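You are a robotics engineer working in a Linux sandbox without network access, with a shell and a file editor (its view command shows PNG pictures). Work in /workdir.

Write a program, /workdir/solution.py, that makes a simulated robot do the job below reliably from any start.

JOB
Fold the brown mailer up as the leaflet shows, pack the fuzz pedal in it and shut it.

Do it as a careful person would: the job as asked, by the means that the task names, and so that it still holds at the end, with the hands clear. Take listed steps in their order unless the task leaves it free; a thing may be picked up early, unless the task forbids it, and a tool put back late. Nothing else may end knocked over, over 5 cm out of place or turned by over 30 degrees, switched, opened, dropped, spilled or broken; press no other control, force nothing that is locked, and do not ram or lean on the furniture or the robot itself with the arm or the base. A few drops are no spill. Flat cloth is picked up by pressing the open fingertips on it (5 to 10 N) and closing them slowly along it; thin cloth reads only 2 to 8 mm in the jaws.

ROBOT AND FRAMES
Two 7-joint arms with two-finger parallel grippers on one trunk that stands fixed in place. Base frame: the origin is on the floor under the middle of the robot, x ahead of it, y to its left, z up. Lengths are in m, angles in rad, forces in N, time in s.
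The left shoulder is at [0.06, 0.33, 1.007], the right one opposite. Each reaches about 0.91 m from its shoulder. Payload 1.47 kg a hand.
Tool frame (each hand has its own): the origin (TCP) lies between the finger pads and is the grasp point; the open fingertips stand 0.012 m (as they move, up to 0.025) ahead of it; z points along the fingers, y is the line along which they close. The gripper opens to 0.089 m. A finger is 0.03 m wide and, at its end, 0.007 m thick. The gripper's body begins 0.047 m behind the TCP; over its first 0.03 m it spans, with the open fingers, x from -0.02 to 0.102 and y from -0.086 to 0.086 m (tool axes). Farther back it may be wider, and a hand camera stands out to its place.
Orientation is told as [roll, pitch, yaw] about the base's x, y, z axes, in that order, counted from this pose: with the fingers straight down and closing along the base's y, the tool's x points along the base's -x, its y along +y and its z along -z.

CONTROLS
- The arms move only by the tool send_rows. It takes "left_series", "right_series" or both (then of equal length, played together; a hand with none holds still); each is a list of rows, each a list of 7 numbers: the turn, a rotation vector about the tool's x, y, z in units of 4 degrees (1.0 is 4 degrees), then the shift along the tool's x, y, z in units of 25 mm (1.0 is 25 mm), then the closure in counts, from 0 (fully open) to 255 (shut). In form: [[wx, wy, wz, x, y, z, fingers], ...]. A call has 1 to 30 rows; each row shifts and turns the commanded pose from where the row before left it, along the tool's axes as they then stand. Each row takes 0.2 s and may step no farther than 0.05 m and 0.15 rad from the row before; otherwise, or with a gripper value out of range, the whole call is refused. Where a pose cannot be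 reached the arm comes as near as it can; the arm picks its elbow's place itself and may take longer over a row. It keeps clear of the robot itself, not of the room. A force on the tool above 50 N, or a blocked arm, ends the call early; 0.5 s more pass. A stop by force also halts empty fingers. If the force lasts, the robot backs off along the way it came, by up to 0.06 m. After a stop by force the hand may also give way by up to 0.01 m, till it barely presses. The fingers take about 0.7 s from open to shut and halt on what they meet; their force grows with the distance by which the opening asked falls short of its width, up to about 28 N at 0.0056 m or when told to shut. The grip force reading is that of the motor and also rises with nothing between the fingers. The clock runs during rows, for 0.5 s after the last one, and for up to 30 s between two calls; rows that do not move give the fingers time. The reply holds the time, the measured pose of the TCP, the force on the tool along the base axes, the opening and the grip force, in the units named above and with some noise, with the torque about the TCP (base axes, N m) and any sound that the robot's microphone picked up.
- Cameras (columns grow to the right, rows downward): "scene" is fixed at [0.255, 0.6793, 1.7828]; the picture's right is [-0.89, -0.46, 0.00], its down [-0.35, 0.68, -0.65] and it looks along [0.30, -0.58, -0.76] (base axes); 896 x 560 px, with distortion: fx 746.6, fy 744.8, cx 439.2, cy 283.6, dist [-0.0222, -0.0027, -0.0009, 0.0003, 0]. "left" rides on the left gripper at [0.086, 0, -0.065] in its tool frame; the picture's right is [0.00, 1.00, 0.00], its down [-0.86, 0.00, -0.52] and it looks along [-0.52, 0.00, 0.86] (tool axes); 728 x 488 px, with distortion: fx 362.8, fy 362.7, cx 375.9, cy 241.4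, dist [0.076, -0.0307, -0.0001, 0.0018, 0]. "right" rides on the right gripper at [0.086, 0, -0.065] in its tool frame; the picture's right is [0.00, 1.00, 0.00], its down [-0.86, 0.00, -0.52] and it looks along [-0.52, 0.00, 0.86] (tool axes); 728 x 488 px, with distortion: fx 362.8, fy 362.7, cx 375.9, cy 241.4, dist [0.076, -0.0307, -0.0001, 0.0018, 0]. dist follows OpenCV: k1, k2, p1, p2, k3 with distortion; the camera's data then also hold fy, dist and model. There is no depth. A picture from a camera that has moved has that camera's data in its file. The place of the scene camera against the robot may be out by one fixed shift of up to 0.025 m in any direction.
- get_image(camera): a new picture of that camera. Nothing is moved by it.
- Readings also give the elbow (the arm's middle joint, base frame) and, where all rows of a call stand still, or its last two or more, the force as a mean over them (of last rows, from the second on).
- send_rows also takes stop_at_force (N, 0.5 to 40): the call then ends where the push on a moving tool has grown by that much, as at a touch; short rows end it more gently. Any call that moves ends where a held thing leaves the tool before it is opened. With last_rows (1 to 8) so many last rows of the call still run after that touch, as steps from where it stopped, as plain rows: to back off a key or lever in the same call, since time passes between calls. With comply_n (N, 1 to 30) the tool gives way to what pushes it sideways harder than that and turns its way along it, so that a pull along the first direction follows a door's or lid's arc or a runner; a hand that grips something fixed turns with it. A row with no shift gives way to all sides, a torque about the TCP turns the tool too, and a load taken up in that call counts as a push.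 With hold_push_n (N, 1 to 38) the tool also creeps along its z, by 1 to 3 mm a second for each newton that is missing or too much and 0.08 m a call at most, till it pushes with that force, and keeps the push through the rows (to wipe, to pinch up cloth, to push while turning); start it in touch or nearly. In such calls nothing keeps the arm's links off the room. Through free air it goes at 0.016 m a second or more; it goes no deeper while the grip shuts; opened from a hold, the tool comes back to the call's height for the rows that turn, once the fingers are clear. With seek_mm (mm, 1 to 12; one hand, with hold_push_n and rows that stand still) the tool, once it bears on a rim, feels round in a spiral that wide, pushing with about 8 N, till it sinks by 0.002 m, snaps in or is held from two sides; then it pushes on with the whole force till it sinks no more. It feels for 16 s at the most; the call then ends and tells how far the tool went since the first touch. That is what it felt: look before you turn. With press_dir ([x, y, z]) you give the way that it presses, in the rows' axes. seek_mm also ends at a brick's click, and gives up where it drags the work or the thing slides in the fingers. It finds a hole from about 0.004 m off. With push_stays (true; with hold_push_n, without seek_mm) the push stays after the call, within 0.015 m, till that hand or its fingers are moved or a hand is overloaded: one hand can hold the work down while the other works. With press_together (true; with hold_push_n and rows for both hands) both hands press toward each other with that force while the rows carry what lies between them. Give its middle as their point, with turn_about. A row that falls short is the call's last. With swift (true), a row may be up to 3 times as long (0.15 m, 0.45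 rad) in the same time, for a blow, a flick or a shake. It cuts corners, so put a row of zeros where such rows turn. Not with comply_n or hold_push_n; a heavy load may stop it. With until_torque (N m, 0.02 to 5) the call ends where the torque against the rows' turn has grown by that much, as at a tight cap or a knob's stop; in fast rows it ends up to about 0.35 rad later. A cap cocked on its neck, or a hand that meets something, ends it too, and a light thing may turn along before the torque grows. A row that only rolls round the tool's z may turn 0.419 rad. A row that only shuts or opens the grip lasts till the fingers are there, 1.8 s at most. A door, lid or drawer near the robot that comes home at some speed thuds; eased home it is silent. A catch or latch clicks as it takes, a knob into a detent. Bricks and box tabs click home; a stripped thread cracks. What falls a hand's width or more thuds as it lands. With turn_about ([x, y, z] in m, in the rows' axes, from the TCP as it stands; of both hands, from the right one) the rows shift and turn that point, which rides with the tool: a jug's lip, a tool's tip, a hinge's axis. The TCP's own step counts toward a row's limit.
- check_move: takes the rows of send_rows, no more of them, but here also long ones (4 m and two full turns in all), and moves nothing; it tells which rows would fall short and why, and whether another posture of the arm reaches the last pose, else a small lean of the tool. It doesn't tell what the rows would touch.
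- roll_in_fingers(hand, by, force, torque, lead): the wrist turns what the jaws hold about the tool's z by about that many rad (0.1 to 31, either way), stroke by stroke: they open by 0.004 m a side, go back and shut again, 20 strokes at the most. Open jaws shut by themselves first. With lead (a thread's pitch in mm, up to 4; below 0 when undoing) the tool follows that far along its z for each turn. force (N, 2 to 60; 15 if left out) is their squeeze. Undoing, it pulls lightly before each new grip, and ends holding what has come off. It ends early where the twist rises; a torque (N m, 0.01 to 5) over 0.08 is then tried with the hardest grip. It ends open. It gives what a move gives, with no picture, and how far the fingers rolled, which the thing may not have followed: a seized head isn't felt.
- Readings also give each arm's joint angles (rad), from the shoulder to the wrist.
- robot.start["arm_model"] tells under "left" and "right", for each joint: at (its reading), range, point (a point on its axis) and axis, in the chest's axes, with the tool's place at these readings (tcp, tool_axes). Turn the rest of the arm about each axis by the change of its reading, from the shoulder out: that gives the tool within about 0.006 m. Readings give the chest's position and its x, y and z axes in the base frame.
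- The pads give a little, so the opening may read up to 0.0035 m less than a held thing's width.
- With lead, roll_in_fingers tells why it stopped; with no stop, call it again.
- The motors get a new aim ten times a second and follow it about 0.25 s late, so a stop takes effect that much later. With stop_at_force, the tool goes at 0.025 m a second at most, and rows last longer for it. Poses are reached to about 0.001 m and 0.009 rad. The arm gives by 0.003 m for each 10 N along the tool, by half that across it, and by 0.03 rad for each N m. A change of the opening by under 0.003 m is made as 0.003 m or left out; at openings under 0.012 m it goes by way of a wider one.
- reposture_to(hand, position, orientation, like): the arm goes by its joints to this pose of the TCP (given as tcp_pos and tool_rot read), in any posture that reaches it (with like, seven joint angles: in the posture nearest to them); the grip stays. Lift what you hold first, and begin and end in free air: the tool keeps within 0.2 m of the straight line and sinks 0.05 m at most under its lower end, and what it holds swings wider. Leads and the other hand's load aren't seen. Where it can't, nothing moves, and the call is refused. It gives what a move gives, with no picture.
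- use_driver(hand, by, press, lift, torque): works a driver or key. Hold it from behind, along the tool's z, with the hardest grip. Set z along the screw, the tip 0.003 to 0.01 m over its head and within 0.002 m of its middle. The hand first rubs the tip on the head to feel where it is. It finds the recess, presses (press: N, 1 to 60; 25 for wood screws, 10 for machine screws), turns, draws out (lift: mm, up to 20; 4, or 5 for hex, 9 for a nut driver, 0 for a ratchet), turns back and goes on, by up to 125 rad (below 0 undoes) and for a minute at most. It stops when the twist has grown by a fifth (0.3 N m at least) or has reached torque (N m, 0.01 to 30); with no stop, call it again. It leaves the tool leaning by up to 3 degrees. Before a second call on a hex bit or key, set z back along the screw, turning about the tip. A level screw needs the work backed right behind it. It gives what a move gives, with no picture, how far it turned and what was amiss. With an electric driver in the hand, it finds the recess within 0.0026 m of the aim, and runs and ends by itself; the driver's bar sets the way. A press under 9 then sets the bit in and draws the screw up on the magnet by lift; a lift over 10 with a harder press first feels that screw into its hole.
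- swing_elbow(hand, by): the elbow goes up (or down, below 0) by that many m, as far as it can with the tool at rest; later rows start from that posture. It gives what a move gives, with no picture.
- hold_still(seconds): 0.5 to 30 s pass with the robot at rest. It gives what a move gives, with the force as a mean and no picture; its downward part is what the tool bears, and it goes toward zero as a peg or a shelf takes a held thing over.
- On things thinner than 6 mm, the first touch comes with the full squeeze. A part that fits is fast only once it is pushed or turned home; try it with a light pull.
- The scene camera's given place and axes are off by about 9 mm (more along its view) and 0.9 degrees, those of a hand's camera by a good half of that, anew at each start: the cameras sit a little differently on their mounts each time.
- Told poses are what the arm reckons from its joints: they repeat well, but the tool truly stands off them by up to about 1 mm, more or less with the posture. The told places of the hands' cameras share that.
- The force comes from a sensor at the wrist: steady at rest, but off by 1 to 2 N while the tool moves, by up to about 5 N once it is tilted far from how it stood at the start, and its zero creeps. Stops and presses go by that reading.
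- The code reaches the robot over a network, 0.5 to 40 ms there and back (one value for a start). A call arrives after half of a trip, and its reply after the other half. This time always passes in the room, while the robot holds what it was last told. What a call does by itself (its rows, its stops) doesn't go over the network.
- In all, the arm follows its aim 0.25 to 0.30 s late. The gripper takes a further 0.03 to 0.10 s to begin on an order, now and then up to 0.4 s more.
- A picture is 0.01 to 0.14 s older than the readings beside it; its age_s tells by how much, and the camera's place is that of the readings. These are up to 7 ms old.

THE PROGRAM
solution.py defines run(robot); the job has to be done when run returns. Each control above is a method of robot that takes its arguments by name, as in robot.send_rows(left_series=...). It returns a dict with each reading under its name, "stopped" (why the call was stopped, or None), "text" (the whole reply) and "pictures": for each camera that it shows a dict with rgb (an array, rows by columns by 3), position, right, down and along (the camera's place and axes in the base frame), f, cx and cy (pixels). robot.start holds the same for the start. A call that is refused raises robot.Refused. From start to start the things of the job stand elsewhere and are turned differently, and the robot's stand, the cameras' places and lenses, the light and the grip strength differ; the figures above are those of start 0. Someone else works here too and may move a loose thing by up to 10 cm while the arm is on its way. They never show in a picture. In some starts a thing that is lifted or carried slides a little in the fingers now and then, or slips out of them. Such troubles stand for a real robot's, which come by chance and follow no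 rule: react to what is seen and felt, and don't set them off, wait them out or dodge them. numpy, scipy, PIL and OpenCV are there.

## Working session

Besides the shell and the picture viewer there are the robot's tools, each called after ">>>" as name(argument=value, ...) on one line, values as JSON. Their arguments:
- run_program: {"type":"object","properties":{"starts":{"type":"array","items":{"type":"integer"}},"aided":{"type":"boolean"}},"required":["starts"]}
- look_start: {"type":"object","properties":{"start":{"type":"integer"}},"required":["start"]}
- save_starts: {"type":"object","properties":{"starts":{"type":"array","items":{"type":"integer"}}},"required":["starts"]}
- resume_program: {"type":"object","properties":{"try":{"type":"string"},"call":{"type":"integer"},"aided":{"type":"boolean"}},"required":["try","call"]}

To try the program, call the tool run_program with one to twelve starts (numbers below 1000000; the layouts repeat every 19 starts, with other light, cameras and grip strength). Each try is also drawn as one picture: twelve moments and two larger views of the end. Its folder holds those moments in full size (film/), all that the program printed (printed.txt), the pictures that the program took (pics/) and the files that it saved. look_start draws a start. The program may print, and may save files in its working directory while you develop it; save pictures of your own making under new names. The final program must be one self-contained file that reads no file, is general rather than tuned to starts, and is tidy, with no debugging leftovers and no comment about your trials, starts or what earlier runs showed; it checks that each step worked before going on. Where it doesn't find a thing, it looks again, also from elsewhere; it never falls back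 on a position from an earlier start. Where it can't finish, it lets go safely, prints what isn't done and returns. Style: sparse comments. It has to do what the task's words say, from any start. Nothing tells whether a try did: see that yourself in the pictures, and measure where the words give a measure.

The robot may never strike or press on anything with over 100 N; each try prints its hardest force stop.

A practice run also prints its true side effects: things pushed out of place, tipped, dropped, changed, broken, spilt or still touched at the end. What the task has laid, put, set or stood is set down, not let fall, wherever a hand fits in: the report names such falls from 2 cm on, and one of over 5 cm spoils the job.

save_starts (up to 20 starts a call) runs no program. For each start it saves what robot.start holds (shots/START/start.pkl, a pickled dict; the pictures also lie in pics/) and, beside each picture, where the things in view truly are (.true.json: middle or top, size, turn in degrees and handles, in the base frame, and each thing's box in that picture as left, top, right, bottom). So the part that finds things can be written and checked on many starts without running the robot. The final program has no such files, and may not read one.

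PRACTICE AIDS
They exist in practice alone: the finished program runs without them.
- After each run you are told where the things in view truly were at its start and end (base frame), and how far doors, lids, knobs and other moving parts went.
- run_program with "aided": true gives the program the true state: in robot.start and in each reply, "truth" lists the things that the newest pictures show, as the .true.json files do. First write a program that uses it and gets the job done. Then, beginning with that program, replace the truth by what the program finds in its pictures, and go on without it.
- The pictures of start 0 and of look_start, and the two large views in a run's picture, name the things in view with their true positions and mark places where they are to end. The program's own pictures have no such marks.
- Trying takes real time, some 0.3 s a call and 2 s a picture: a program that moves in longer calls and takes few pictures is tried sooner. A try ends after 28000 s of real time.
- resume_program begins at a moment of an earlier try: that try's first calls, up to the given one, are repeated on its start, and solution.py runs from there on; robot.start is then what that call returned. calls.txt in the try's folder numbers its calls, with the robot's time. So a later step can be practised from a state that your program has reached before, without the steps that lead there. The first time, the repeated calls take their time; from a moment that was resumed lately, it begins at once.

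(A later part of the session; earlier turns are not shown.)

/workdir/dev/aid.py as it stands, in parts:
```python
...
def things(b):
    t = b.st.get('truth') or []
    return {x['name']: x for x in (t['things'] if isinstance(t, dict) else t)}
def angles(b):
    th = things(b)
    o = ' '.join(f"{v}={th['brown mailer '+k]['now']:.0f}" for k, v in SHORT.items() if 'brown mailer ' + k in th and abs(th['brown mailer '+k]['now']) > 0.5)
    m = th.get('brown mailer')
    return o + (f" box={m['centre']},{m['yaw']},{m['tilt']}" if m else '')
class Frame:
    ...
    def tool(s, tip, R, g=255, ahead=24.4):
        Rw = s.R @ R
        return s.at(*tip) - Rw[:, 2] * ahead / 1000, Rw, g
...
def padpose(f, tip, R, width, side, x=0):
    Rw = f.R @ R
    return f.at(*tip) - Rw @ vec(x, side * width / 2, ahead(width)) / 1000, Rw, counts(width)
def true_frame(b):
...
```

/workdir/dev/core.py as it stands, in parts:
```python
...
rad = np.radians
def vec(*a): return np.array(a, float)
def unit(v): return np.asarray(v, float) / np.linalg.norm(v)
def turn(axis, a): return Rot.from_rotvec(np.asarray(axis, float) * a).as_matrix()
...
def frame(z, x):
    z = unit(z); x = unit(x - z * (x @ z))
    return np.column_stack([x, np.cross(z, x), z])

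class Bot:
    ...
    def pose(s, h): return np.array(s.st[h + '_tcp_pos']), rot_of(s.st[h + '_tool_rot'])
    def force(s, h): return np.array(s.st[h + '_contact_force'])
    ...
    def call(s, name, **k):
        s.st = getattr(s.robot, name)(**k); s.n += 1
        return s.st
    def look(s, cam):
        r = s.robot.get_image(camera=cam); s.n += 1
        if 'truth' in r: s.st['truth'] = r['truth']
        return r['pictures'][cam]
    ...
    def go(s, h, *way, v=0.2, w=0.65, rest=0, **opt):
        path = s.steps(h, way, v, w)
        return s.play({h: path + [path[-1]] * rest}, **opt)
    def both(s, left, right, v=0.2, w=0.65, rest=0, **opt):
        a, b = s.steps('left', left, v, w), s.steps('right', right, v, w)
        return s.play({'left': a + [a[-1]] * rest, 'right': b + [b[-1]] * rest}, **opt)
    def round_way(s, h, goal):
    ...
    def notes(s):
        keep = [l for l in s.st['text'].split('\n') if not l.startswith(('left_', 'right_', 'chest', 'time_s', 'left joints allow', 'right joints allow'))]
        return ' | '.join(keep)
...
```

View /workdir/start0/pics/000_scene.png

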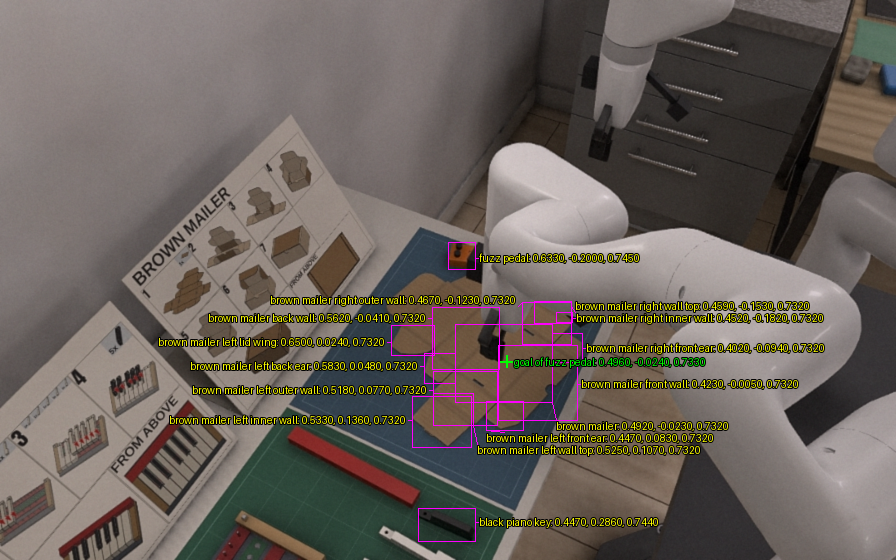

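```bash
cd /workdir && python3 -c "
import json
d=json.load(open('shots/0/pics/000_scene.true.json'))
t=d['things'] if isinstance(d,dict) else d
for x in t:
    if 'mailer' in x['name'] or 'pedal' in x['name']: print({k:v for k,v in x.items() if k!='box'})
print([x['name'] for x in t])
"; cat runs/020_start0/calls.txt | cut -c1-150 | head -40; cat runs/020_start0/printed.txt; ls dbg runs/020_start0 runs/020_start0/*
```

```text
{'name': 'brown mailer', 'centre': [0.492, -0.023, 0.732], 'size': [0.151, 0.088, 0.003], 'yaw': -104.0, 'tilt': 0, 'foot_top_z': [0.73, 0.733]}
{'name': 'fuzz pedal', 'centre': [0.633, -0.2, 0.745], 'size': [0.092, 0.044, 0.031], 'yaw': -163.0, 'tilt': 0, 'foot_top_z': [0.73, 0.761]}
{'name': 'brown mailer inside', 'top': [0.496, -0.024, 0.733], 'size': [0.107, 0.061], 'yaw': -104.0}
{'name': 'brown mailer left front ear', 'centre': [0.447, 0.083, 0.732], 'handles': [[0.454, 0.094, 0.732]], 'moves': 'turns', 'axis': [0.97, -0.25, 0.0], 'pivot': [0.44, 0.065, 0.732], 'now': -0.0, 'shut_open': [90.0, 0.0]}
{'name': 'brown mailer left outer wall', 'centre': [0.518, 0.077, 0.732], 'moves': 'turns', 'axis': [0.97, -0.25, 0.0], 'pivot': [0.511, 0.05, 0.732], 'now': -0.0, 'shut_open': [90.0, 0.0]}
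{'name': 'brown mailer left wall top', 'centre': [0.525, 0.107, 0.732], 'moves': 'turns', 'axis': [0.97, -0.25, 0.0], 'pivot': [0.525, 0.104, 0.732], 'now': -0.0, 'shut_open': [90.0, 0.0]}
{'name': 'brown mailer left inner wall', 'centre': [0.533, 0.136, 0.732], 'handles': [[0.538, 0.155, 0.732]], 'moves': 'turns', 'axis': [0.97, -0.25, 0.0], 'pivot': [0.526, 0.11, 0.732], 'now': 0.0, 'shut_open': [90.0, 0.0]}
{'name': 'brown mailer front wall', 'centre': [0.423, -0.005, 0.732], 'moves': 'turns', 'axis': [0.25, 0.97, 0.0], 'pivot': [0.45, -0.012, 0.732], 'now': -0.0, 'shut_open': [90.0, 0.0]}
{'name': 'brown mailer left back ear', 'centre': [0.583, 0.048, 0.732], 'handles': [[0.582, 0.062, 0.732]], 'moves': 'turns', 'axis': [0.97, -0.25, 0.0], 'pivot': [0.58, 0.029, 0.732], 'now': 0.0, 'shut_open': [90.0, 0.0]}
{'name': 'brown mailer back wall', 'centre': [0.562, -0.041, 0.732], 'moves': 'turns', 'axis': [-0.25, -0.97, 0.0], 'pivot': [0.535, -0.034, 0.732], 'now': -0.1, 'shut_open': [90.0, 0.0]}
{'name': 'brown mailer right inner wall', 'centre': [0.452, -0.182, 0.732], 'handles': [[0.447, -0.201, 0.732]], 'moves': 'turns', 'axis': [-0.97, 0.25, 0.0], 'pivot': [0.458, -0.156, 0.732], 'now': 0.0, 'shut_open': [90.0, 0.0]}
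{'name': 'brown mailer right wall top', 'centre': [0.459, -0.153, 0.732], 'moves': 'turns', 'axis': [-0.97, 0.25, 0.0], 'pivot': [0.46, -0.15, 0.732], 'now': -0.0, 'shut_open': [90.0, 0.0]}
{'name': 'brown mailer right front ear', 'centre': [0.402, -0.094, 0.732], 'handles': [[0.402, -0.108, 0.732]], 'moves': 'turns', 'axis': [-0.97, 0.25, 0.0], 'pivot': [0.404, -0.075, 0.732], 'now': -0.0, 'shut_open': [90.0, 0.0]}
{'name': 'brown mailer left lid wing', 'centre': [0.65, 0.024, 0.732], 'handles': [[0.662, 0.039, 0.732]], 'moves': 'turns', 'axis': [0.97, -0.25, 0.0], 'pivot': [0.644, 0.005, 0.732], 'now': -0.0, 'shut_open': [90.0, 0.0]}
{'name': 'brown mailer right outer wall', 'centre': [0.467, -0.123, 0.732], 'moves': 'turns', 'axis': [-0.97, 0.25, 0.0], 'pivot': [0.474, -0.097, 0.732], 'now': -0.0, 'shut_open': [90.0, 0.0]}
['brown mailer', 'fuzz pedal', 'brown mailer inside', 'brown mailer left front ear', 'brown mailer left outer wall', 'brown mailer left wall top', 'brown mailer left inner wall', 'brown mailer front wall', 'brown mailer left back ear', 'black piano key', 'brown mailer back wall', 'brown mailer right inner wall', 'brown mailer right wall top', 'brown mailer right front ear', 'brown mailer left lid wing', 'brown mailer right outer wall']
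1 2.2 s send_rows
2 2.2 s get_image
3 8.9 s send_rows
4 11.8 s send_rows
5 12.8 s send_rows
6 13.9 s send_rows
7 15.7 s send_rows
8 16.4 s send_rows
9 17.2 s send_rows
10 18.4 s send_rows
11 20.1 s send_rows
12 20.9 s send_rows
13 21.6 s send_rows
14 22.8 s send_rows
15 24.2 s send_rows
16 25.1 s send_rows
17 25.1 s get_image
18 25.9 s send_rows
19 28.0 s send_rows
20 32.4 s send_rows
21 35.5 s send_rows
22 37.3 s send_rows
23 40.8 s hold_still
24 43.0 s send_rows
25 46.7 s send_rows
26 48.9 s send_rows
27 52.4 s hold_still
28 54.6 s send_rows
29 58.7 s send_rows
30 61.3 s send_rows
31 64.8 s hold_still
32 67.0 s send_rows
33 71.5 s send_rows
34 74.5 s send_rows
35 78.0 s hold_still
36 80.2 s send_rows
37 85.1 s send_rows
38 88.5 s send_rows
39 92.0 s hold_still
40 94.2 s send_rows
 box=[0.454, -0.026, 0.732],-102.0,0 
 box=[0.416, -0.029, 0.732],-100.0,0 
 box=[0.39, -0.03, 0.732],-99.0,0 
[18] press t=28.0 l: p=[419.2, -20.2, 753.3] d=[1.9, -1.9, 11.6] dr=0.6 F=[-6.1, 4.7, 21.7] w=0.0 
[19] below t=32.4 r: p=[274.0, -52.1, 748.3] d=[0.0, 0.6, 1.6] dr=0.2 F=[0.3, -0.3, -0.4] w=0.0452 
23 ['top 27.5 Fn 3.7', '', 10.8, 10.8, 8.2] 
27 ['top 49.0 Fn 3.6', '', 11.5, 11.4, 11.6] 
31 ['top 67.6 Fn 3.6', '', 11.7, 11.8, 11.8] 
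35 ['top 87.2 Fn 3.2', '', 11.3, 11.2, 7.5] 
39 ['top 106.6 Fn 2.9', '', 10.8, 10.7, 10.8] 
43 ['top 127.3 Fn 2.6', '', 10.6, 10.6, 9.5] 
runs/020_start0/calls.txt
runs/020_start0/film.png
runs/020_start0/printed.txt
runs/020_start0/solution.py

dbg:
all_scene.png
f.png
g.png
l004.png
l006.png
l008.png
o.png

runs/020_start0:
calls.txt
film
film.png
pics
printed.txt
solution.py

runs/020_start0/film:
00_0s.png
01_9s.png
02_14s.png
03_25s.png
04_41s.png
05_52s.png
06_59s.png
07_72s.png
08_85s.png
09_100s.png
10_107s.png
11_109s.png

runs/020_start0/pics:
002_scene.json
002_scene.png
020_scene.json
020_scene.png
060_scene.json
060_scene.png
```

```bash
cd /workdir && cat > dev/e3.py <<'EOF'
def run(robot):
    b=Bot(robot); b.look('scene'); f=true_frame(b)
    R0=frame(-Z,X); side=1
    b.cmd['left']=(b.pose('left')[0]-vec(0.0019,-0.0019,0.0116),b.pose('left')[1])
    def P(v,z,tilt=30,w=45): return padpose(f,(40,v,z),turn(X,rad(tilt))@R0,w,side)
    A=lambda: things(b)['brown mailer front wall']['now']
    T=lambda a,w=45: P(-44-43*np.cos(rad(a))-1.5,1.5+43*np.sin(rad(a))-max(0,20-max(0,a)/2),w=w)
    last=-10
    for top in (50,70,90,110,130,145):
        b.go('right',*[T(a,70 if a>30 else 45) for a in range(last+10,top+1,5)],v=0.05,rest=3)
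        o=[f'top {A()}',b.notes()]
        last=top-50
        b.go('right',*[T(a,70) for a in range(top,last-1,-5)],v=0.1,rest=2); o.append(A())
        for s in (1,3,10):
            b.call('hold_still',seconds=s); o.append(A())
        print(b.n,o,b.force('right'),b.notes())
    b.look('scene');b.look('right');b.look('left')
EOF
cat dev/core.py dev/kin.py dev/aid.py dev/e3.py > solution.py
```

```text
(no output)
```

>>> resume_program(try="020_start0", call=20, aided=true)

```text
start 0: the program ran to its end; ended at 168 s after 34 calls; force stops 0; side effects: pedal mailer is still touched; pedal mailer front is still touched; picture: runs/021_start0/film.png
truly, at the start (base frame, m): brown mailer middle [0.492, -0.023, 0.732], turned -104.0 degrees; fuzz pedal middle [0.633, -0.2, 0.745], turned -163.0 degrees; brown mailer inside top [0.496, -0.024, 0.733], turned -104.0 degrees; brown mailer left front ear middle [0.447, 0.083, 0.732], turned to -0.0 degrees (shut 90.0, open 0.0); brown mailer left outer wall middle [0.518, 0.077, 0.732], turned to -0.0 degrees (shut 90.0, open 0.0); brown mailer left wall top middle [0.525, 0.107, 0.732], turned to -0.0 degrees (shut 90.0, open 0.0); brown mailer left inner wall middle [0.533, 0.136, 0.732], turned to 0.0 degrees (shut 90.0, open 0.0); brown mailer front wall middle [0.423, -0.005, 0.732], turned to -0.0 degrees (shut 90.0, open 0.0); brown mailer left back ear middle [0.583, 0.048, 0.732], turned to 0.0 degrees (shut 90.0, open 0.0); black piano key middle [0.447, 0.286, 0.744], turned -88.0 degrees; brown mailer back wall middle [0.562, -0.041, 0.732], turned to -0.1 degrees (shut 90.0, open 0.0); brown mailer right inner wall middle [0.452, -0.182, 0.732], turned to 0.0 degrees (shut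 90.0, open 0.0); brown mailer right wall top middle [0.459, -0.153, 0.732], turned to -0.0 degrees (shut 90.0, open 0.0); brown mailer right front ear middle [0.402, -0.094, 0.732], turned to -0.0 degrees (shut 90.0, open 0.0); brown mailer left lid wing middle [0.65, 0.024, 0.732], turned to -0.0 degrees (shut 90.0, open 0.0); brown mailer right outer wall middle [0.467, -0.123, 0.732], turned to -0.0 degrees (shut 90.0, open 0.0)
truly, at the end (base frame, m): brown mailer middle [0.395, -0.033, 0.731], turned -98.0 degrees; fuzz pedal middle [0.633, -0.2, 0.745], turned -163.0 degrees; brown mailer inside top [0.399, -0.034, 0.733], turned -98.0 degrees; brown mailer back wall middle [0.466, -0.043, 0.732], turned to 0.3 degrees (shut 90.0, open 0.0); brown mailer front wall middle [0.35, -0.027, 0.759], turned to 87.4 degrees (shut 90.0, open 0.0); brown mailer right front ear middle [0.338, -0.117, 0.757], turned to -1.2 degrees (shut 90.0, open 0.0); brown mailer left back ear middle [0.477, 0.048, 0.732], turned to 0.3 degrees (shut 90.0, open 0.0); brown mailer left outer wall middle [0.409, 0.07, 0.732], turned to 0.1 degrees (shut 90.0, open 0.0); brown mailer right outer wall middle [0.381, -0.136, 0.732], turned to 0.1 degrees (shut 90.0, open 0.0); brown mailer left front ear middle [0.362, 0.063, 0.757], turned to -1.2 degrees (shut 90.0, open 0.0); brown mailer right back ear middle [0.452, -0.133, 0.732], turned to 0.1 degrees (shut 90.0, open 0.0); brown mailer lid middle [0.535, -0.052, 0.732], turned to -0.1 degrees (shut 90.0, open 0.0); brown mailer left wall top middle [0.413, 0.1, 0.732], turned to 0.0 degrees (shut 90.0, open 0.0); brown mailer right wall top middle [0.377, -0.166, 0.732], turned to -0.0 degrees (shut 90.0, open 0.0); brown mailer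 left lid wing middle [0.546, 0.031, 0.732], turned to 0.0 degrees (shut 90.0, open 0.0); brown mailer right inner wall middle [0.373, -0.196, 0.732], turned to -0.0 degrees (shut 90.0, open 0.0)
truly, parts that move: brown mailer left front ear turns from 90 (shut) to 0 (open) degrees: -0 at the start, -2.9 to -0 on the way, -1.2 at the end; brown mailer left outer wall turns from 90 (shut) to 0 (open) degrees: -0 at the start, -0 to 0.7 on the way, 0.1 at the end; brown mailer left wall top turns from 90 (shut) to 0 (open) degrees: -0 at the start, -0 to -0 on the way, 0 at the end; brown mailer left inner wall turns from 90 (shut) to 0 (open) degrees: 0 at the start, 0 to 0 on the way, 0 at the end; brown mailer front wall turns from 90 (shut) to 0 (open) degrees: -0 at the start, -0 to 136 on the way, 87.4 at the end; brown mailer left back ear turns from 90 (shut) to 0 (open) degrees: 0 at the start, 0 to 0.3 on the way, 0.3 at the end; brown mailer back wall turns from 90 (shut) to 0 (open) degrees: -0.1 at the start, -0.1 to 0.5 on the way, 0.3 at the end; brown mailer right inner wall turns from 90 (shut) to 0 (open) degrees: 0 at the start, 0 to 0 on the way, -0 at the end
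6 ['top 47.2', '', 21.7, 21.7, 21.6, 21.6] [ 0.2 -0.4 -0.2] 
11 ['top 62.7', '', 30.3, 30.3, 30.3, 30.3] [ 0.2 -0.6 -0.4] 
16 ['top 81.6', '', 40.9, 40.9, 40.9, 40.9] [ 0.2 -0.5 -0.2] 
21 ['top 100.2', '', 55.7, 55.7, 55.7, 55.7] [-0.1 -0.4 -0.4] 
26 ['top 122.3', '', 73.4, 73.2, 73.2, 73.2] [-0.2 -0.5 -0.2] 
31 ['top 136.0', '', 87.4, 87.4, 87.4, 87.4] [-0.7 -0.6 -0.3]
```

```bash
cd /workdir
cat > dev/prim.py <<'EOF'

def lean(du, dv, cam):
    """tool axes in the box frame: the hand leans by du, dv degrees toward +u, +v; its camera is on side cam"""
    return frame(-vec(np.tan(rad(du)), np.tan(rad(dv)), 1), cam)

PROFILE = np.array([(x, s * np.interp(d, [0, 2, 9, 12, 45], [4.5, 6, 6, 12, 12]), -d) for d in range(0, 46) for x in (-15, 15) for s in (-1, 1)])

def touch(hinge, out, up, length, a, R, lap):
    """tip of the shut fingers where they bear on the back of a flap that stands at a degrees"""
    e = out * np.cos(rad(a)) + up * np.sin(rad(a)); n = out * np.sin(rad(a)) - up * np.cos(rad(a))
    z = R[:, 2]
    tip = hinge + length * e + lap * z if z @ n > 0 else hinge + (length - lap) * e
    P = PROFILE @ R.T
    if z @ n > 0:
        axis = np.cross(e, n); m = unit(np.cross(axis, z)); m *= np.sign(m @ (n + e))
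        return tip + 1.5 * n + m * -(P[np.abs(PROFILE[:, 2] + lap) < 1] @ m).min()
    P = tip + P - hinge
    return tip + n * (1.5 - (P[P @ e <= length] @ n).min())

def press(b, h, f, u, v, R, deep=7, high=40):
    b.go(h, f.tool((u, v, high), R), f.tool((u, v, 20), R))
    low = -(PROFILE @ R.T)[:, 2].min()
    b.go(h, f.tool((u, v, 3 + low - deep), R), v=0.04, rest=1)
def rise(b, h, dz=0.04, v=0.1):
    p, R = b.cmd[h]; b.go(h, (p + dz * Z, R), v=v)
EOF
cat > dev/e4.py <<'EOF'
def A(b,tag,*hs):
    print(f'[{b.n}] {tag}:',angles(b),*[f'{h[0]}F={np.round(b.force(h),1).tolist()}' for h in hs],b.notes()[:200])
def run(robot):
    b=Bot(robot); b.look('scene'); f=true_frame(b)
    RL=lean(-40,0,-Y); RP=lean(0,-30,X)
    b.both(b.round_way('left',f.tool((0,20,80),RL)),b.round_way('right',(vec(0.45,-0.25,0.9),f.R@lean(0,0,X),255)))
    for i in range(5):
        f=true_frame(b); d=f.o[0]-0.385
        if d<0.008: break
        press(b,'left',f,0,20,RL,high=20)
        p,R=b.cmd['left']; b.go('left',(p-min(0.06,d*1.3)*X,R),v=0.05); rise(b,'left',0.02)
    b.look('scene'); f=true_frame(b); A(b,'dragged')
    press(b,'left',f,-30,78,RL,deep=10); A(b,'hold','left'); f=true_frame(b)
    T=lambda a: f.tool(touch(vec(35,44,1.5),-Y,Z,143.5,a,RP,18),RP)
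    b.go('right',f.tool((35,-100,120),RP),f.tool((35,-140,40),RP),f.tool((35,-135,-25),RP),T(-3),v=0.15); A(b,'below','right')
    for top in (20,40,60):
        b.go('right',*[T(a) for a in range(top-15,top+1,5)],v=0.08,rest=2); A(b,f'trick {top}','right','left')
    b.look('scene')
    b.go('right',*[T(a) for a in range(55,14,-5)],v=0.1); p,R=b.cmd['right']; b.go('right',(p-0.03*f.R[:,1],R),rest=2); A(b,'let go','right','left')
    rise(b,'left',0.08,v=0.05); b.look('scene'); A(b,'free')
    b.go('left',f.tool((-45,15,85),RL)); press(b,'left',f,-45,25,RL,deep=10); b.look('scene'); A(b,'floor','left'); f=true_frame(b)
    T=lambda a: f.tool(touch(vec(35,-44,1.5),-Y,Z,55.5,a,RP,14),RP)
    b.go('right',f.tool((35,-140,40),RP),f.tool((35,-135,-25),RP),T(-8),v=0.15); A(b,'below','right')
    last=-10
    for top in (90,135,145,155):
        b.go('right',*[T(a) for a in range(last+5,top+1,5)],v=0.06,rest=2); A(b,f'front {top}','right','left')
        last=top-70
        b.go('right',*[T(a) for a in range(top,last-1,-5)],v=0.1,rest=2); A(b,'rest')
    b.look('scene')
EOF
cat dev/core.py dev/kin.py dev/aid.py dev/prim.py dev/e4.py > solution.py; python3 - <<'EOF'
exec(open('/workdir/solution.py').read())
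RP=lean(0,-30,X)
for a in (-8,0,20,40,55,60,65,90,120,150): print(a,np.round(touch(vec(35,-44,1.5),-Y,Z,55.5,a,RP,14),1))
import pickle
m=pickle.load(open('/workdir/shots/0/start.pkl','rb'))['arm_model']; print(m['right']['range'])
EOF
```

```text
-8 [  35.  -102.1  -25.8]
0 [  35.  -102.9  -18.1]
20 [  35.  -100.1    0.9]
40 [ 35.  -90.9  17.9]
55 [ 35.  -80.5  28. ]
60 [ 35.  -76.4  30.7]
65 [ 35.  -72.8  33.9]
90 [ 35.  -49.7  43. ]
120 [ 35.  -26.5  39.3]
150 [35.  -8.8 23.5]
[[-3.05433, 3.05433], [-2.02458, 2.05949], [-3.05433, 3.05433], [-0.05236, 3.15905], [-3.05433, 3.05433], [-1.65806, 3.10669], [-3.05433, 3.05433]]
```

>>> run_program(starts=[0], aided=true)

```text
start 0: the program ran to its end; ended at 85 s after 41 calls; force stops 0; side effects: pedal mailer is still touched; picture: runs/022_start0/film.png
truly, at the start (base frame, m): brown mailer middle [0.492, -0.023, 0.732], turned -104.0 degrees; fuzz pedal middle [0.633, -0.2, 0.745], turned -163.0 degrees; brown mailer inside top [0.496, -0.024, 0.733], turned -104.0 degrees; brown mailer left front ear middle [0.447, 0.083, 0.732], turned to -0.0 degrees (shut 90.0, open 0.0); brown mailer left outer wall middle [0.518, 0.077, 0.732], turned to -0.0 degrees (shut 90.0, open 0.0); brown mailer left wall top middle [0.525, 0.107, 0.732], turned to -0.0 degrees (shut 90.0, open 0.0); brown mailer left inner wall middle [0.533, 0.136, 0.732], turned to 0.0 degrees (shut 90.0, open 0.0); brown mailer front wall middle [0.423, -0.005, 0.732], turned to -0.0 degrees (shut 90.0, open 0.0); brown mailer left back ear middle [0.583, 0.048, 0.732], turned to 0.0 degrees (shut 90.0, open 0.0); black piano key middle [0.447, 0.286, 0.744], turned -88.0 degrees; brown mailer back wall middle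 [0.562, -0.041, 0.732], turned to -0.1 degrees (shut 90.0, open 0.0); brown mailer right inner wall middle [0.452, -0.182, 0.732], turned to 0.0 degrees (shut 90.0, open 0.0); brown mailer right wall top middle [0.459, -0.153, 0.732], turned to -0.0 degrees (shut 90.0, open 0.0); brown mailer right front ear middle [0.402, -0.094, 0.732], turned to -0.0 degrees (shut 90.0, open 0.0); brown mailer left lid wing middle [0.65, 0.024, 0.732], turned to -0.0 degrees (shut 90.0, open 0.0); brown mailer right outer wall middle [0.467, -0.123, 0.732], turned to -0.0 degrees (shut 90.0, open 0.0)
truly, at the end (base frame, m): brown mailer middle [0.399, -0.037, 0.731], turned -91.0 degrees; fuzz pedal middle [0.633, -0.2, 0.745], turned -163.0 degrees; brown mailer inside top [0.403, -0.037, 0.733], turned -91.0 degrees; brown mailer left back ear middle [0.469, 0.053, 0.74], turned to 1.4 degrees (shut 90.0, open 0.0); brown mailer front wall middle [0.349, -0.036, 0.758], turned to 77.6 degrees (shut 90.0, open 0.0); brown mailer left outer wall middle [0.4, 0.066, 0.732], turned to 0.5 degrees (shut 90.0, open 0.0); brown mailer back wall middle [0.47, -0.038, 0.74], turned to 17.7 degrees (shut 90.0, open 0.0); brown mailer right front ear middle [0.348, -0.128, 0.757], turned to -1.4 degrees (shut 90.0, open 0.0); brown mailer left wall top middle [0.401, 0.097, 0.732], turned to -0.0 degrees (shut 90.0, open 0.0); brown mailer left front ear middle [0.35, 0.055, 0.757], turned to -1.4 degrees (shut 90.0, open 0.0); brown mailer left inner wall middle [0.401, 0.127, 0.732], turned to -0.0 degrees (shut 90.0, open 0.0); brown mailer left lid wing middle [0.536, 0.045, 0.762], turned to 1.3 degrees (shut 90.0, open 0.0); brown mailer right outer wall middle [0.398, -0.141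, 0.732], turned to 0.1 degrees (shut 90.0, open 0.0); brown mailer lid middle [0.536, -0.039, 0.761], turned to 0.3 degrees (shut 90.0, open 0.0); brown mailer right wall top middle [0.398, -0.171, 0.732], turned to 0.0 degrees (shut 90.0, open 0.0); brown mailer right back ear middle [0.467, -0.129, 0.739], turned to 0.1 degrees (shut 90.0, open 0.0)
truly, parts that move: brown mailer left front ear turns from 90 (shut) to 0 (open) degrees: -0 at the start, -14.2 to -0 on the way, -1.4 at the end; brown mailer left outer wall turns from 90 (shut) to 0 (open) degrees: -0 at the start, -0 to 1.5 on the way, 0.5 at the end; brown mailer left wall top turns from 90 (shut) to 0 (open) degrees: -0 at the start, -0 to -0 on the way, -0 at the end; brown mailer left inner wall turns from 90 (shut) to 0 (open) degrees: 0 at the start, 0 to 0 on the way, -0 at the end; brown mailer front wall turns from 90 (shut) to 0 (open) degrees: -0 at the start, -0 to 141.7 on the way, 77.6 at the end; brown mailer left back ear turns from 90 (shut) to 0 (open) degrees: 0 at the start, 0 to 1.7 on the way, 1.4 at the end; brown mailer back wall turns from 90 (shut) to 0 (open) degrees: -0.1 at the start, -0.1 to 46.6 on the way, 17.7 at the end; brown mailer right inner wall turns from 90 (shut) to 0 (open) degrees: 0 at the start, 0 to 0 on the way, 0 at the end
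[16] dragged:  box=[0.39, -0.032, 0.732],-95.0,0 
[18] hold:  box=[0.391, -0.032, 0.732],-95.0,0 lF=[-5.2, 4.1, 18.5] 
[19] below:  box=[0.391, -0.032, 0.732],-95.0,0 rF=[0.2, -0.3, -0.3] 
[20] trick 20: F=6 B=17 lO=1 box=[0.394, -0.033, 0.745],-95.0,17 rF=[-2.3, -1.2, -1.2] lF=[-3.5, 3.0, 17.4] 
[21] trick 40: F=6 B=37 L=1 lO=1 box=[0.402, -0.034, 0.759],-94.0,38 rF=[-1.5, -1.0, -1.1] lF=[-3.1, 2.6, 17.2] 
[22] trick 60: F=26 B=47 L=1 lW=1 lF=-10 lB=2 lO=1 box=[0.41, -0.037, 0.767],-92.0,48 rF=[-3.1, -0.3, -4.2] lF=[1.3, -0.7, 17.9] 
[25] let go: F=10 B=19 L=1 lW=1 lF=-1 lB=2 lO=2 box=[0.397, -0.037, 0.746],-92.0,19 rF=[0.2, -0.3, -0.6] lF=[0.4, 0.6, 15.3] 
[27] free: F=10 B=19 L=1 lW=1 lF=-1 lB=1 lO=1 rO=1 box=[0.395, -0.034, 0.746],-94.0,19 
[31] floor: F=10 B=18 L=1 lW=1 lF=-1 lB=1 lO=1 rO=1 box=[0.393, -0.035, 0.731],-94.0,0 lF=[-5.7, 3.3, 20.4] 
[32] below: F=10 B=18 L=1 lW=1 lF=-1 lB=1 lO=1 rO=1 box=[0.393, -0.035, 0.731],-94.0,0 rF=[0.1, -0.4, -0.6] 
[33] front 90: F=81 B=18 lW=1 lF=-1 lB=1 lO=1 box=[0.398, -0.037, 0.732],-91.0,0 rF=[-2.8, -1.7, -0.8] lF=[-0.2, 0.4, 16.6] 
[34] rest: F=40 B=18 lW=1 lF=-1 lB=1 lO=1 box=[0.398, -0.036, 0.731],-92.0,0 
[35] front 135: F=124 B=18 lW=1 lF=-1 lB=1 lO=1 box=[0.399, -0.037, 0.731],-91.0,0 rF=[-0.1, 0.6, 4.3] lF=[0.2, 0.1, 16.4] 
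[36] rest: F=64 B=18 lW=1 lF=-1 lB=1 lO=1 box=[0.399, -0.037, 0.731],-91.0,0 
[37] front 145: F=135 B=18 lW=1 lF=-1 rF=-1 lB=1 lO=1 box=[0.399, -0.037, 0.731],-91.0,0 rF=[-1.2, -0.2, 2.9] lF=[0.4, 0.0, 16.2] 
[38] rest: F=72 B=18 lW=1 lF=-1 rF=-1 lB=1 lO=1 box=[0.399, -0.037, 0.731],-91.0,0 
[39] front 155: F=142 B=18 lW=1 lF=-14 rF=-14 lB=1 box=[0.399, -0.037, 0.731],-91.0,0 rF=[-3.4, -1.4, 8.8] lF=[0.6, 0.0, 16.2] 
[40] rest: F=78 B=18 lW=1 lF=-1 rF=-1 lB=1 box=[0.399, -0.037, 0.731],-91.0,0
```

```bash
cd /workdir && cat > dev/dbg.py <<'EOF'
def A(b,tag,*hs):
    print(f'[{b.n}] {tag}:',angles(b),*[f'{h[0]}F={np.round(b.force(h),1).tolist()}' for h in hs],b.notes()[:260])
EOF
cat > dev/e5.py <<'EOF'
def run(robot):
    b=Bot(robot); b.look('scene'); f=true_frame(b)
    RL=lean(-40,0,-Y); RP=lean(0,-30,X)
    T=lambda a: f.tool(touch(vec(35,-44,1.5),-Y,Z,55.5,a,RP,14),RP)
    for k,wait in enumerate((0,0,0,10,30)):
        b.go('right',*[T(a) for a in range(85,146,5)],v=0.06,rest=2); A(b,f'front','right')
        if wait: b.call('hold_still',seconds=wait); A(b,'held','right')
        b.go('right',*[T(a) for a in range(145,79,-5)],v=0.1,rest=2); A(b,'rest')
    for top in (165,175):
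        b.go('right',*[T(a) for a in range(85,top+1,5)],v=0.06,rest=2); A(b,f'front {top}','right')
        b.go('right',*[T(a) for a in range(top,84,-5)],v=0.1,rest=2); A(b,'rest')
    rise(b,'right',0.06); f=true_frame(b)
    RE=lean(15,-10,X)
    def E(a,r=30):
        e=vec(np.cos(rad(a)),np.sin(rad(a)),0); n=vec(e[1],-e[0],0)
        return f.tool(vec(72,-48,30)+r*e+n*(2+15*abs(n[0])+10*abs(n[1])),RE)
    p=E(-20); b.go('right',(p[0]+0.06*Z,p[1]),p); A(b,'ear start','right')
    last=-20
    for top in (90,140,160,175):
        b.go('right',*[E(a) for a in range(last+5,top+1,5)],v=0.06,rest=2); A(b,f'ear {top}','right')
        last=top-85
        b.go('right',*[E(a) for a in range(top,last-1,-5)],v=0.1,rest=2); A(b,'rest')
    b.look('scene'); b.look('left'); b.look('right')
EOF
cat dev/core.py dev/kin.py dev/aid.py dev/prim.py dev/dbg.py dev/e5.py > solution.py; tail -3 runs/022_start0/calls.txt
```

```text
39 80.8 s send_rows
40 84.7 s send_rows
41 84.7 s get_image
```

>>> resume_program(try="022_start0", call=41, aided=true)

```text
start 0: the program ran to its end; ended at 224 s after 30 calls; force stops 0; side effects: pedal mailer is still touched; pedal mailer right front ear is still touched; picture: runs/023_start0/film.png
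truly, at the start (base frame, m): brown mailer middle [0.492, -0.023, 0.732], turned -104.0 degrees; fuzz pedal middle [0.633, -0.2, 0.745], turned -163.0 degrees; brown mailer inside top [0.496, -0.024, 0.733], turned -104.0 degrees; brown mailer left front ear middle [0.447, 0.083, 0.732], turned to -0.0 degrees (shut 90.0, open 0.0); brown mailer left outer wall middle [0.518, 0.077, 0.732], turned to -0.0 degrees (shut 90.0, open 0.0); brown mailer left wall top middle [0.525, 0.107, 0.732], turned to -0.0 degrees (shut 90.0, open 0.0); brown mailer left inner wall middle [0.533, 0.136, 0.732], turned to 0.0 degrees (shut 90.0, open 0.0); brown mailer front wall middle [0.423, -0.005, 0.732], turned to -0.0 degrees (shut 90.0, open 0.0); brown mailer left back ear middle [0.583, 0.048, 0.732], turned to 0.0 degrees (shut 90.0, open 0.0); black piano key middle [0.447, 0.286, 0.744], turned -88.0 degrees; brown mailer back wall middle [0.562, -0.041, 0.732], turned to -0.1 degrees (shut 90.0, open 0.0); brown mailer right inner wall middle [0.452, -0.182, 0.732], turned to 0.0 degrees (shut 90.0, open 0.0); brown mailer right wall top middle [0.459, -0.153, 0.732], turned to -0.0 degrees (shut 90.0, open 0.0); brown mailer right front ear middle [0.402, -0.094, 0.732], turned to -0.0 degrees (shut 90.0, open 0.0); brown mailer left lid wing middle [0.65, 0.024, 0.732], turned to -0.0 degrees (shut 90.0, open 0.0); brown mailer right outer wall middle [0.467, -0.123, 0.732], turned to -0.0 degrees (shut 90.0, open 0.0)
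truly, at the end (base frame, m): brown mailer middle [0.417, -0.029, 0.731], turned -79.0 degrees; fuzz pedal middle [0.633, -0.2, 0.745], turned -163.0 degrees; brown mailer inside top [0.421, -0.028, 0.733], turned -79.0 degrees; brown mailer right front ear middle [0.396, -0.126, 0.757], turned to 5.1 degrees (shut 90.0, open 0.0); brown mailer left outer wall middle [0.397, 0.073, 0.732], turned to 1.0 degrees (shut 90.0, open 0.0); brown mailer left back ear middle [0.466, 0.074, 0.74], turned to 1.4 degrees (shut 90.0, open 0.0); brown mailer back wall middle [0.486, -0.015, 0.74], turned to 17.6 degrees (shut 90.0, open 0.0); brown mailer right outer wall middle [0.437, -0.13, 0.732], turned to -0.0 degrees (shut 90.0, open 0.0); brown mailer front wall middle [0.377, -0.037, 0.758], turned to 97.0 degrees (shut 90.0, open 0.0); brown mailer left front ear middle [0.348, 0.046, 0.759], turned to -38.6 degrees (shut 90.0, open 0.0); brown mailer right wall top middle [0.443, -0.161, 0.732], turned to 1.3 degrees (shut 90.0, open 0.0); brown mailer left wall top middle [0.391, 0.103, 0.732], turned to -0.0 degrees (shut 90.0, open 0.0); brown mailer right inner wall middle [0.449, -0.19, 0.733], turned to 1.3 degrees (shut 90.0, open 0.0); brown mailer left inner wall middle [0.385, 0.132, 0.733], turned to -0.0 degrees (shut 90.0, open 0.0); brown mailer left lid wing middle [0.534, 0.08, 0.761], turned to 1.2 degrees (shut 90.0, open 0.0); brown mailer lid middle [0.551, -0.002, 0.761], turned to 0.2 degrees (shut 90.0, open 0.0)
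truly, parts that move: brown mailer left front ear turns from 90 (shut) to 0 (open) degrees: -0 at the start, -78 to -0 on the way, -38.6 at the end; brown mailer left outer wall turns from 90 (shut) to 0 (open) degrees: -0 at the start, -0 to 3.9 on the way, 1 at the end; brown mailer left wall top turns from 90 (shut) to 0 (open) degrees: -0 at the start, -0 to -0 on the way, -0 at the end; brown mailer left inner wall turns from 90 (shut) to 0 (open) degrees: 0 at the start, 0 to 0 on the way, -0 at the end; brown mailer front wall turns from 90 (shut) to 0 (open) degrees: -0 at the start, -0 to 161.1 on the way, 97 at the end; brown mailer left back ear turns from 90 (shut) to 0 (open) degrees: 0 at the start, 0 to 1.7 on the way, 1.4 at the end; brown mailer back wall turns from 90 (shut) to 0 (open) degrees: -0.1 at the start, -0.1 to 46.6 on the way, 17.6 at the end; brown mailer right inner wall turns from 90 (shut) to 0 (open) degrees: 0 at the start, 0 to 1.3 on the way, 1.3 at the end
[2] front: F=142 B=18 lW=1 lF=-14 rF=-14 lB=1 box=[0.4, -0.037, 0.731],-90.0,0 rF=[-5.8, -2.2, 5.5] 
[3] rest: F=83 B=18 lW=1 lF=-2 rF=-2 lB=1 box=[0.4, -0.037, 0.731],-90.0,0 
[4] front: F=141 B=18 lW=1 lF=-14 rF=-14 lB=1 box=[0.4, -0.037, 0.731],-90.0,0 rF=[-5.7, -2.1, 5.1] 
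[5] rest: F=83 B=18 lW=1 lF=-2 rF=-2 lB=1 box=[0.4, -0.037, 0.731],-90.0,0 
[6] front: F=141 B=18 lW=1 lF=-14 rF=-14 lB=1 box=[0.4, -0.037, 0.731],-90.0,0 rF=[-4.7, -0.9, 5.5] 
[7] rest: F=82 B=18 lW=1 lF=-2 rF=-2 lB=1 box=[0.4, -0.037, 0.731],-90.0,0 
[8] front: F=141 B=18 lW=1 lF=-13 rF=-13 lB=1 box=[0.4, -0.037, 0.731],-90.0,0 rF=[-4.6, -1.3, 5.5] 
[9] held: F=141 B=18 lW=1 lF=-14 rF=-14 lB=1 box=[0.401, -0.037, 0.731],-90.0,0 rF=[-3.7, -1.2, 4.8] 
[10] rest: F=81 B=18 lW=1 lF=-3 rF=-3 lB=1 box=[0.401, -0.037, 0.731],-90.0,0 
[11] front: F=141 B=18 lW=1 lF=-13 rF=-13 lB=1 box=[0.401, -0.037, 0.731],-90.0,0 rF=[-3.9, -1.0, 5.0] 
[12] held: F=141 B=18 lW=1 lF=-13 rF=-13 lB=1 box=[0.401, -0.037, 0.731],-89.0,0 rF=[-2.8, -1.0, 4.5] 
[13] rest: F=84 B=18 lW=1 lF=-3 rF=-3 lB=1 box=[0.401, -0.037, 0.731],-89.0,0 
[14] front 165: F=155 B=18 lW=1 lF=-58 rF=-58 lB=1 box=[0.402, -0.037, 0.731],-89.0,0 rF=[-6.0, -2.3, 12.7] 
[15] rest: F=88 B=18 lW=1 lF=-31 rF=-31 lB=1 box=[0.402, -0.037, 0.731],-89.0,0 
[16] front 175: F=161 B=18 lW=1 lF=-78 rF=-78 lB=1 box=[0.402, -0.037, 0.731],-89.0,0 rF=[-8.9, -4.7, 23.4] 
[17] rest: F=92 B=18 lW=1 lF=-39 rF=-39 lB=1 box=[0.402, -0.037, 0.731],-89.0,0 
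[19] ear start: F=90 B=18 lW=1 lF=-39 rF=-28 lB=1 box=[0.402, -0.037, 0.731],-89.0,0 rF=[0.1, -0.2, -0.5] 
[20] ear 90: F=119 B=18 lW=1 lF=-39 rF=25 lB=2 lO=4 rO=-13 rT=9 rI=1 box=[0.405, -0.034, 0.736],-88.0,3 rF=[-8.1, -15.5, 8.7] 
[21] rest: F=92 B=18 lW=1 lF=-39 rF=5 lB=1 lO=1 rT=1 rI=1 box=[0.406, -0.035, 0.731],-87.0,0 
[22] ear 140: F=112 B=18 lW=1 lF=-39 rF=31 lB=1 lO=4 rO=-12 rT=8 rI=1 box=[0.415, -0.023, 0.736],-83.0,3 rF=[-8.2, -20.6, 6.6] 
[23] rest: F=92 B=18 lW=1 lF=-39 rF=5 lB=1 lO=1 rT=1 rI=1 box=[0.418, -0.028, 0.731],-79.0,0 
[24] ear 160: F=103 B=18 lW=1 lF=-39 rF=5 lB=1 lO=1 rT=1 rI=1 box=[0.417, -0.028, 0.731],-79.0,0 rF=[-0.5, -0.3, 0.1] 
[25] rest: F=92 B=18 lW=1 lF=-39 rF=5 lB=1 lO=1 rT=1 rI=1 box=[0.417, -0.029, 0.731],-79.0,0 
[26] ear 175: F=92 B=18 lW=1 lF=-39 rF=5 lB=1 lO=1 rT=1 rI=1 box=[0.417, -0.029, 0.731],-79.0,0 rF=[-0.1, -0.4, -0.7] 
[27] rest: F=97 B=18 lW=1 lF=-39 rF=5 lB=1 lO=1 rT=1 rI=1 box=[0.417, -0.029, 0.731],-79.0,0
```

```bash
cd /workdir
cat > dev/e6.py <<'EOF'
def hop(b,h,goal,z=0.86):
    p,R=b.cmd[h]
    if p[2]<z: b.go(h,(vec(p[0],p[1],z),R))
    up=(vec(goal[0][0],goal[0][1],max(z,goal[0][2])),*goal[1:])
    b.go(h,*b.round_way(h,up),goal)
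def run(robot):
    b=Bot(robot); b.look('scene'); f=true_frame(b)
    RT=lean(-35,18,Y); RL=lean(-45,0,-Y); RP=lean(0,-30,X)
    hop(b,'left',f.tool((-30,78,40),RT),0.80)
    press(b,'left',f,-30,78,RT,deep=10); A(b,'hold','left'); f=true_frame(b)
    T=lambda a: f.tool(touch(vec(0,44,1.5),-Y,Z,143.5,a,RP,18),RP)
    b.go('right',f.tool((0,-100,120),RP),f.tool((0,-140,40),RP),f.tool((0,-135,-25),RP),T(-3),v=0.15)
    b.go('right',*[T(a) for a in range(0,91,5)],v=0.1,rest=2); A(b,f'trick','right','left')
    b.go('right',*[T(a) for a in range(85,29,-5)],v=0.15); p,R=b.cmd['right']; b.go('right',(p-0.04*f.R[:,1],R),rest=2); A(b,'let go','right','left')
    b.go('right',f.tool((60,-150,100),RP))
    p,R=b.cmd['left']; b.go('left',(p+0.02*Z,R),(p+0.16*Z,R),v=0.1); b.look('scene'); A(b,'free')
    RF=lean(-20,0,-X)
    hop(b,'left',f.tool((-30,15,100),RF),0.88); press(b,'left',f,-30,22,RF,deep=9); b.look('scene'); A(b,'floor','left'); f=true_frame(b)
    RP=lean(15,-30,X)
    T=lambda a: f.tool(touch(vec(30,-44,1.5),-Y,Z,55.5,a,RP,14),RP)
    b.go('right',f.tool((30,-140,40),RP),f.tool((30,-135,-25),RP),T(-8),v=0.15)
    b.go('right',*[T(a) for a in range(-5,151,5)],v=0.06,rest=2); A(b,f'front','right','left')
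    b.go('right',*[T(a) for a in range(150,59,-5)],v=0.1,rest=2); A(b,'rest')
    rise(b,'right',0.08); b.go('right',f.tool((120,-50,150),lean(15,0,X)))
    rise(b,'left',0.1); b.go('left',f.tool((-125,-5,110),RF))
    hop(b,'left',f.tool((-122,-5,60),RL),0.86); press(b,'left',f,-118,-5,RL,deep=10); b.look('scene'); A(b,'side hold','left'); f=true_frame(b)
    RB=lean(20,0,X); a0=things(b)['brown mailer back wall']['now']
    T=lambda a: f.tool(touch(vec(0,44,1.5),Y,Z,186,a,RB,22),RB)
    p=T(a0-8); q=p[0]+0.02*f.R[:,1]
    b.go('right',(vec(q[0],q[1],0.93),p[1]),(q,p[1]),p); A(b,'behind','right')
    for top in (100,140,150):
        b.go('right',*[T(a) for a in np.arange(a0,top+1,5)],v=0.1,rest=2); A(b,f'back {top}','right','left'); a0=top
    b.look('scene')
    b.go('right',*[T(a) for a in range(150,59,-5)],v=0.15,rest=2); A(b,'rest')
    rise(b,'right',0.05); b.look('scene')
EOF
cat dev/core.py dev/kin.py dev/aid.py dev/prim.py dev/dbg.py dev/e6.py > solution.py; sed -n 14,18p runs/022_start0/calls.txt
```

```text
14 25.0 s send_rows
15 25.7 s send_rows
16 25.7 s get_image
17 27.3 s send_rows
18 28.8 s send_rows
```

>>> resume_program(try="022_start0", call=15, aided=true)

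```text
start 0: the program ran to its end; ended at 97 s after 36 calls; force stops 0; side effects: pedal mailer left side is still touched; pedal mailer left roll is still touched; picture: runs/024_start0/film.png
truly, at the start (base frame, m): brown mailer middle [0.492, -0.023, 0.732], turned -104.0 degrees; fuzz pedal middle [0.633, -0.2, 0.745], turned -163.0 degrees; brown mailer inside top [0.496, -0.024, 0.733], turned -104.0 degrees; brown mailer left front ear middle [0.447, 0.083, 0.732], turned to -0.0 degrees (shut 90.0, open 0.0); brown mailer left outer wall middle [0.518, 0.077, 0.732], turned to -0.0 degrees (shut 90.0, open 0.0); brown mailer left wall top middle [0.525, 0.107, 0.732], turned to -0.0 degrees (shut 90.0, open 0.0); brown mailer left inner wall middle [0.533, 0.136, 0.732], turned to 0.0 degrees (shut 90.0, open 0.0); brown mailer front wall middle [0.423, -0.005, 0.732], turned to -0.0 degrees (shut 90.0, open 0.0); brown mailer left back ear middle [0.583, 0.048, 0.732], turned to 0.0 degrees (shut 90.0, open 0.0); black piano key middle [0.447, 0.286, 0.744], turned -88.0 degrees; brown mailer back wall middle [0.562, -0.041, 0.732], turned to -0.1 degrees (shut 90.0, open 0.0); brown mailer right inner wall middle [0.452, -0.182, 0.732], turned to 0.0 degrees (shut 90.0, open 0.0); brown mailer right wall top middle [0.459, -0.153, 0.732], turned to -0.0 degrees (shut 90.0, open 0.0); brown mailer right front ear middle [0.402, -0.094, 0.732], turned to -0.0 degrees (shut 90.0, open 0.0); brown mailer left lid wing middle [0.65, 0.024, 0.732], turned to -0.0 degrees (shut 90.0, open 0.0); brown mailer right outer wall middle [0.467, -0.123, 0.732], turned to -0.0 degrees (shut 90.0, open 0.0)
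truly, at the end (base frame, m): brown mailer middle [0.393, -0.034, 0.732], turned -95.0 degrees; fuzz pedal middle [0.633, -0.2, 0.745], turned -163.0 degrees; brown mailer inside top [0.397, -0.035, 0.733], turned -95.0 degrees; brown mailer left wall top middle [0.404, 0.099, 0.731], turned to 1.1 degrees (shut 90.0, open 0.0); brown mailer left inner wall middle [0.406, 0.129, 0.732], turned to -0.0 degrees (shut 90.0, open 0.0); brown mailer left outer wall middle [0.401, 0.069, 0.731], turned to -0.1 degrees (shut 90.0, open 0.0); brown mailer left back ear middle [0.452, 0.052, 0.756], turned to -1.2 degrees (shut 90.0, open 0.0); brown mailer left front ear middle [0.331, 0.062, 0.732], turned to 0.0 degrees (shut 90.0, open 0.0); brown mailer tuck flap middle [0.473, -0.041, 0.891], turned to 1.5 degrees (shut 90.0, open 0.0); brown mailer left lid wing middle [0.467, 0.044, 0.825], turned to 0.6 degrees (shut 90.0, open 0.0); brown mailer lid middle [0.461, -0.04, 0.826], turned to 5.4 degrees (shut 90.0, open 0.0); brown mailer back wall middle [0.445, -0.039, 0.758], turned to 73.2 degrees (shut 90.0, open 0.0); brown mailer front wall middle [0.322, -0.029, 0.732], turned to 1.2 degrees (shut 90.0, open 0.0); brown mailer right lid wing middle [0.454, -0.124, 0.825], turned to 0.1 degrees (shut 90.0, open 0.0); black piano key middle [0.447, 0.286, 0.744], turned -88.0 degrees; brown mailer right back ear middle [0.437, -0.13, 0.756], turned to -1.2 degrees (shut 90.0, open 0.0)
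truly, parts that move: brown mailer left front ear turns from 90 (shut) to 0 (open) degrees: -0 at the start, -0 to -0 on the way, 0 at the end; brown mailer left outer wall turns from 90 (shut) to 0 (open) degrees: -0 at the start, -0.1 to 0.3 on the way, -0.1 at the end; brown mailer left wall top turns from 90 (shut) to 0 (open) degrees: -0 at the start, -0 to 1.1 on the way, 1.1 at the end; brown mailer left inner wall turns from 90 (shut) to 0 (open) degrees: 0 at the start, 0 to 0 on the way, -0 at the end; brown mailer front wall turns from 90 (shut) to 0 (open) degrees: -0 at the start, -0 to 4.5 on the way, 1.2 at the end; brown mailer left back ear turns from 90 (shut) to 0 (open) degrees: 0 at the start, -3.3 to 0.3 on the way, -1.2 at the end; brown mailer back wall turns from 90 (shut) to 0 (open) degrees: -0.1 at the start, -0.1 to 137.2 on the way, 73.2 at the end; brown mailer right inner wall turns from 90 (shut) to 0 (open) degrees: 0 at the start, 0 to 0 on the way, 0 at the end
[5] hold:  box=[0.391, -0.032, 0.732],-95.0,0 lF=[-4.2, 2.9, 14.6] 
[7] trick: F=4 B=82 L=6 lW=1 box=[0.436, -0.037, 0.781],-94.0,88 rF=[-1.0, -0.5, -0.9] lF=[-0.8, 0.7, 13.6] 
[9] let go: F=1 B=37 L=1 lW=1 box=[0.403, -0.034, 0.759],-94.0,38 rF=[0.2, -0.1, -0.4] lF=[-0.8, 0.3, 12.8] 
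[12] free: F=1 B=37 L=1 lW=1 box=[0.402, -0.034, 0.759],-94.0,37 
[16] floor: F=1 B=34 lW=1 box=[0.393, -0.034, 0.731],-94.0,0 lF=[-4.5, 2.3, 15.8] 
[18] front: F=1 B=34 lW=1 box=[0.393, -0.034, 0.731],-94.0,0 rF=[0.1, -0.2, -0.5] lF=[-4.4, 2.0, 15.7] right hand out of reach, approached as far as the arm can: row 3 (row 3: the arm would meet the robot's body; short by 0.011 m and 0.017 rad)
[19] rest: F=1 B=34 lW=1 box=[0.393, -0.034, 0.731],-94.0,0 right hand out of reach, approached as far as the arm can: row 1 (row 1: the arm would meet the robot's body; short by 0.017 m and 0.017 rad)
[28] side hold: F=1 B=34 lW=1 lT=1 box=[0.393, -0.034, 0.732],-94.0,0 lF=[-1.7, 4.2, 24.0] 
[29] behind: F=1 B=34 lW=1 lT=1 box=[0.393, -0.034, 0.732],-95.0,0 rF=[1.6, 0.2, 0.8] 
[30] back 100: F=1 B=94 L=8 T=2 lW=1 lT=1 box=[0.393, -0.034, 0.732],-95.0,0 rF=[1.0, -0.1, -0.9] lF=[-1.6, 3.1, 23.5] 
[31] back 140: F=1 B=134 L=8 T=2 lW=1 lT=1 box=[0.393, -0.034, 0.732],-95.0,0 rF=[0.7, -0.2, -0.1] lF=[-1.4, 3.1, 23.5] 
[32] back 150: F=1 B=137 L=18 T=3 lW=1 lB=-3 rB=-3 lT=1 box=[0.393, -0.034, 0.732],-95.0,0 rF=[0.3, 0.0, 0.7] lF=[-1.2, 2.9, 23.5] 
[34] rest: F=1 B=73 L=5 T=2 lW=1 lB=-1 rB=-1 lT=1 box=[0.393, -0.034, 0.732],-95.0,0
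```

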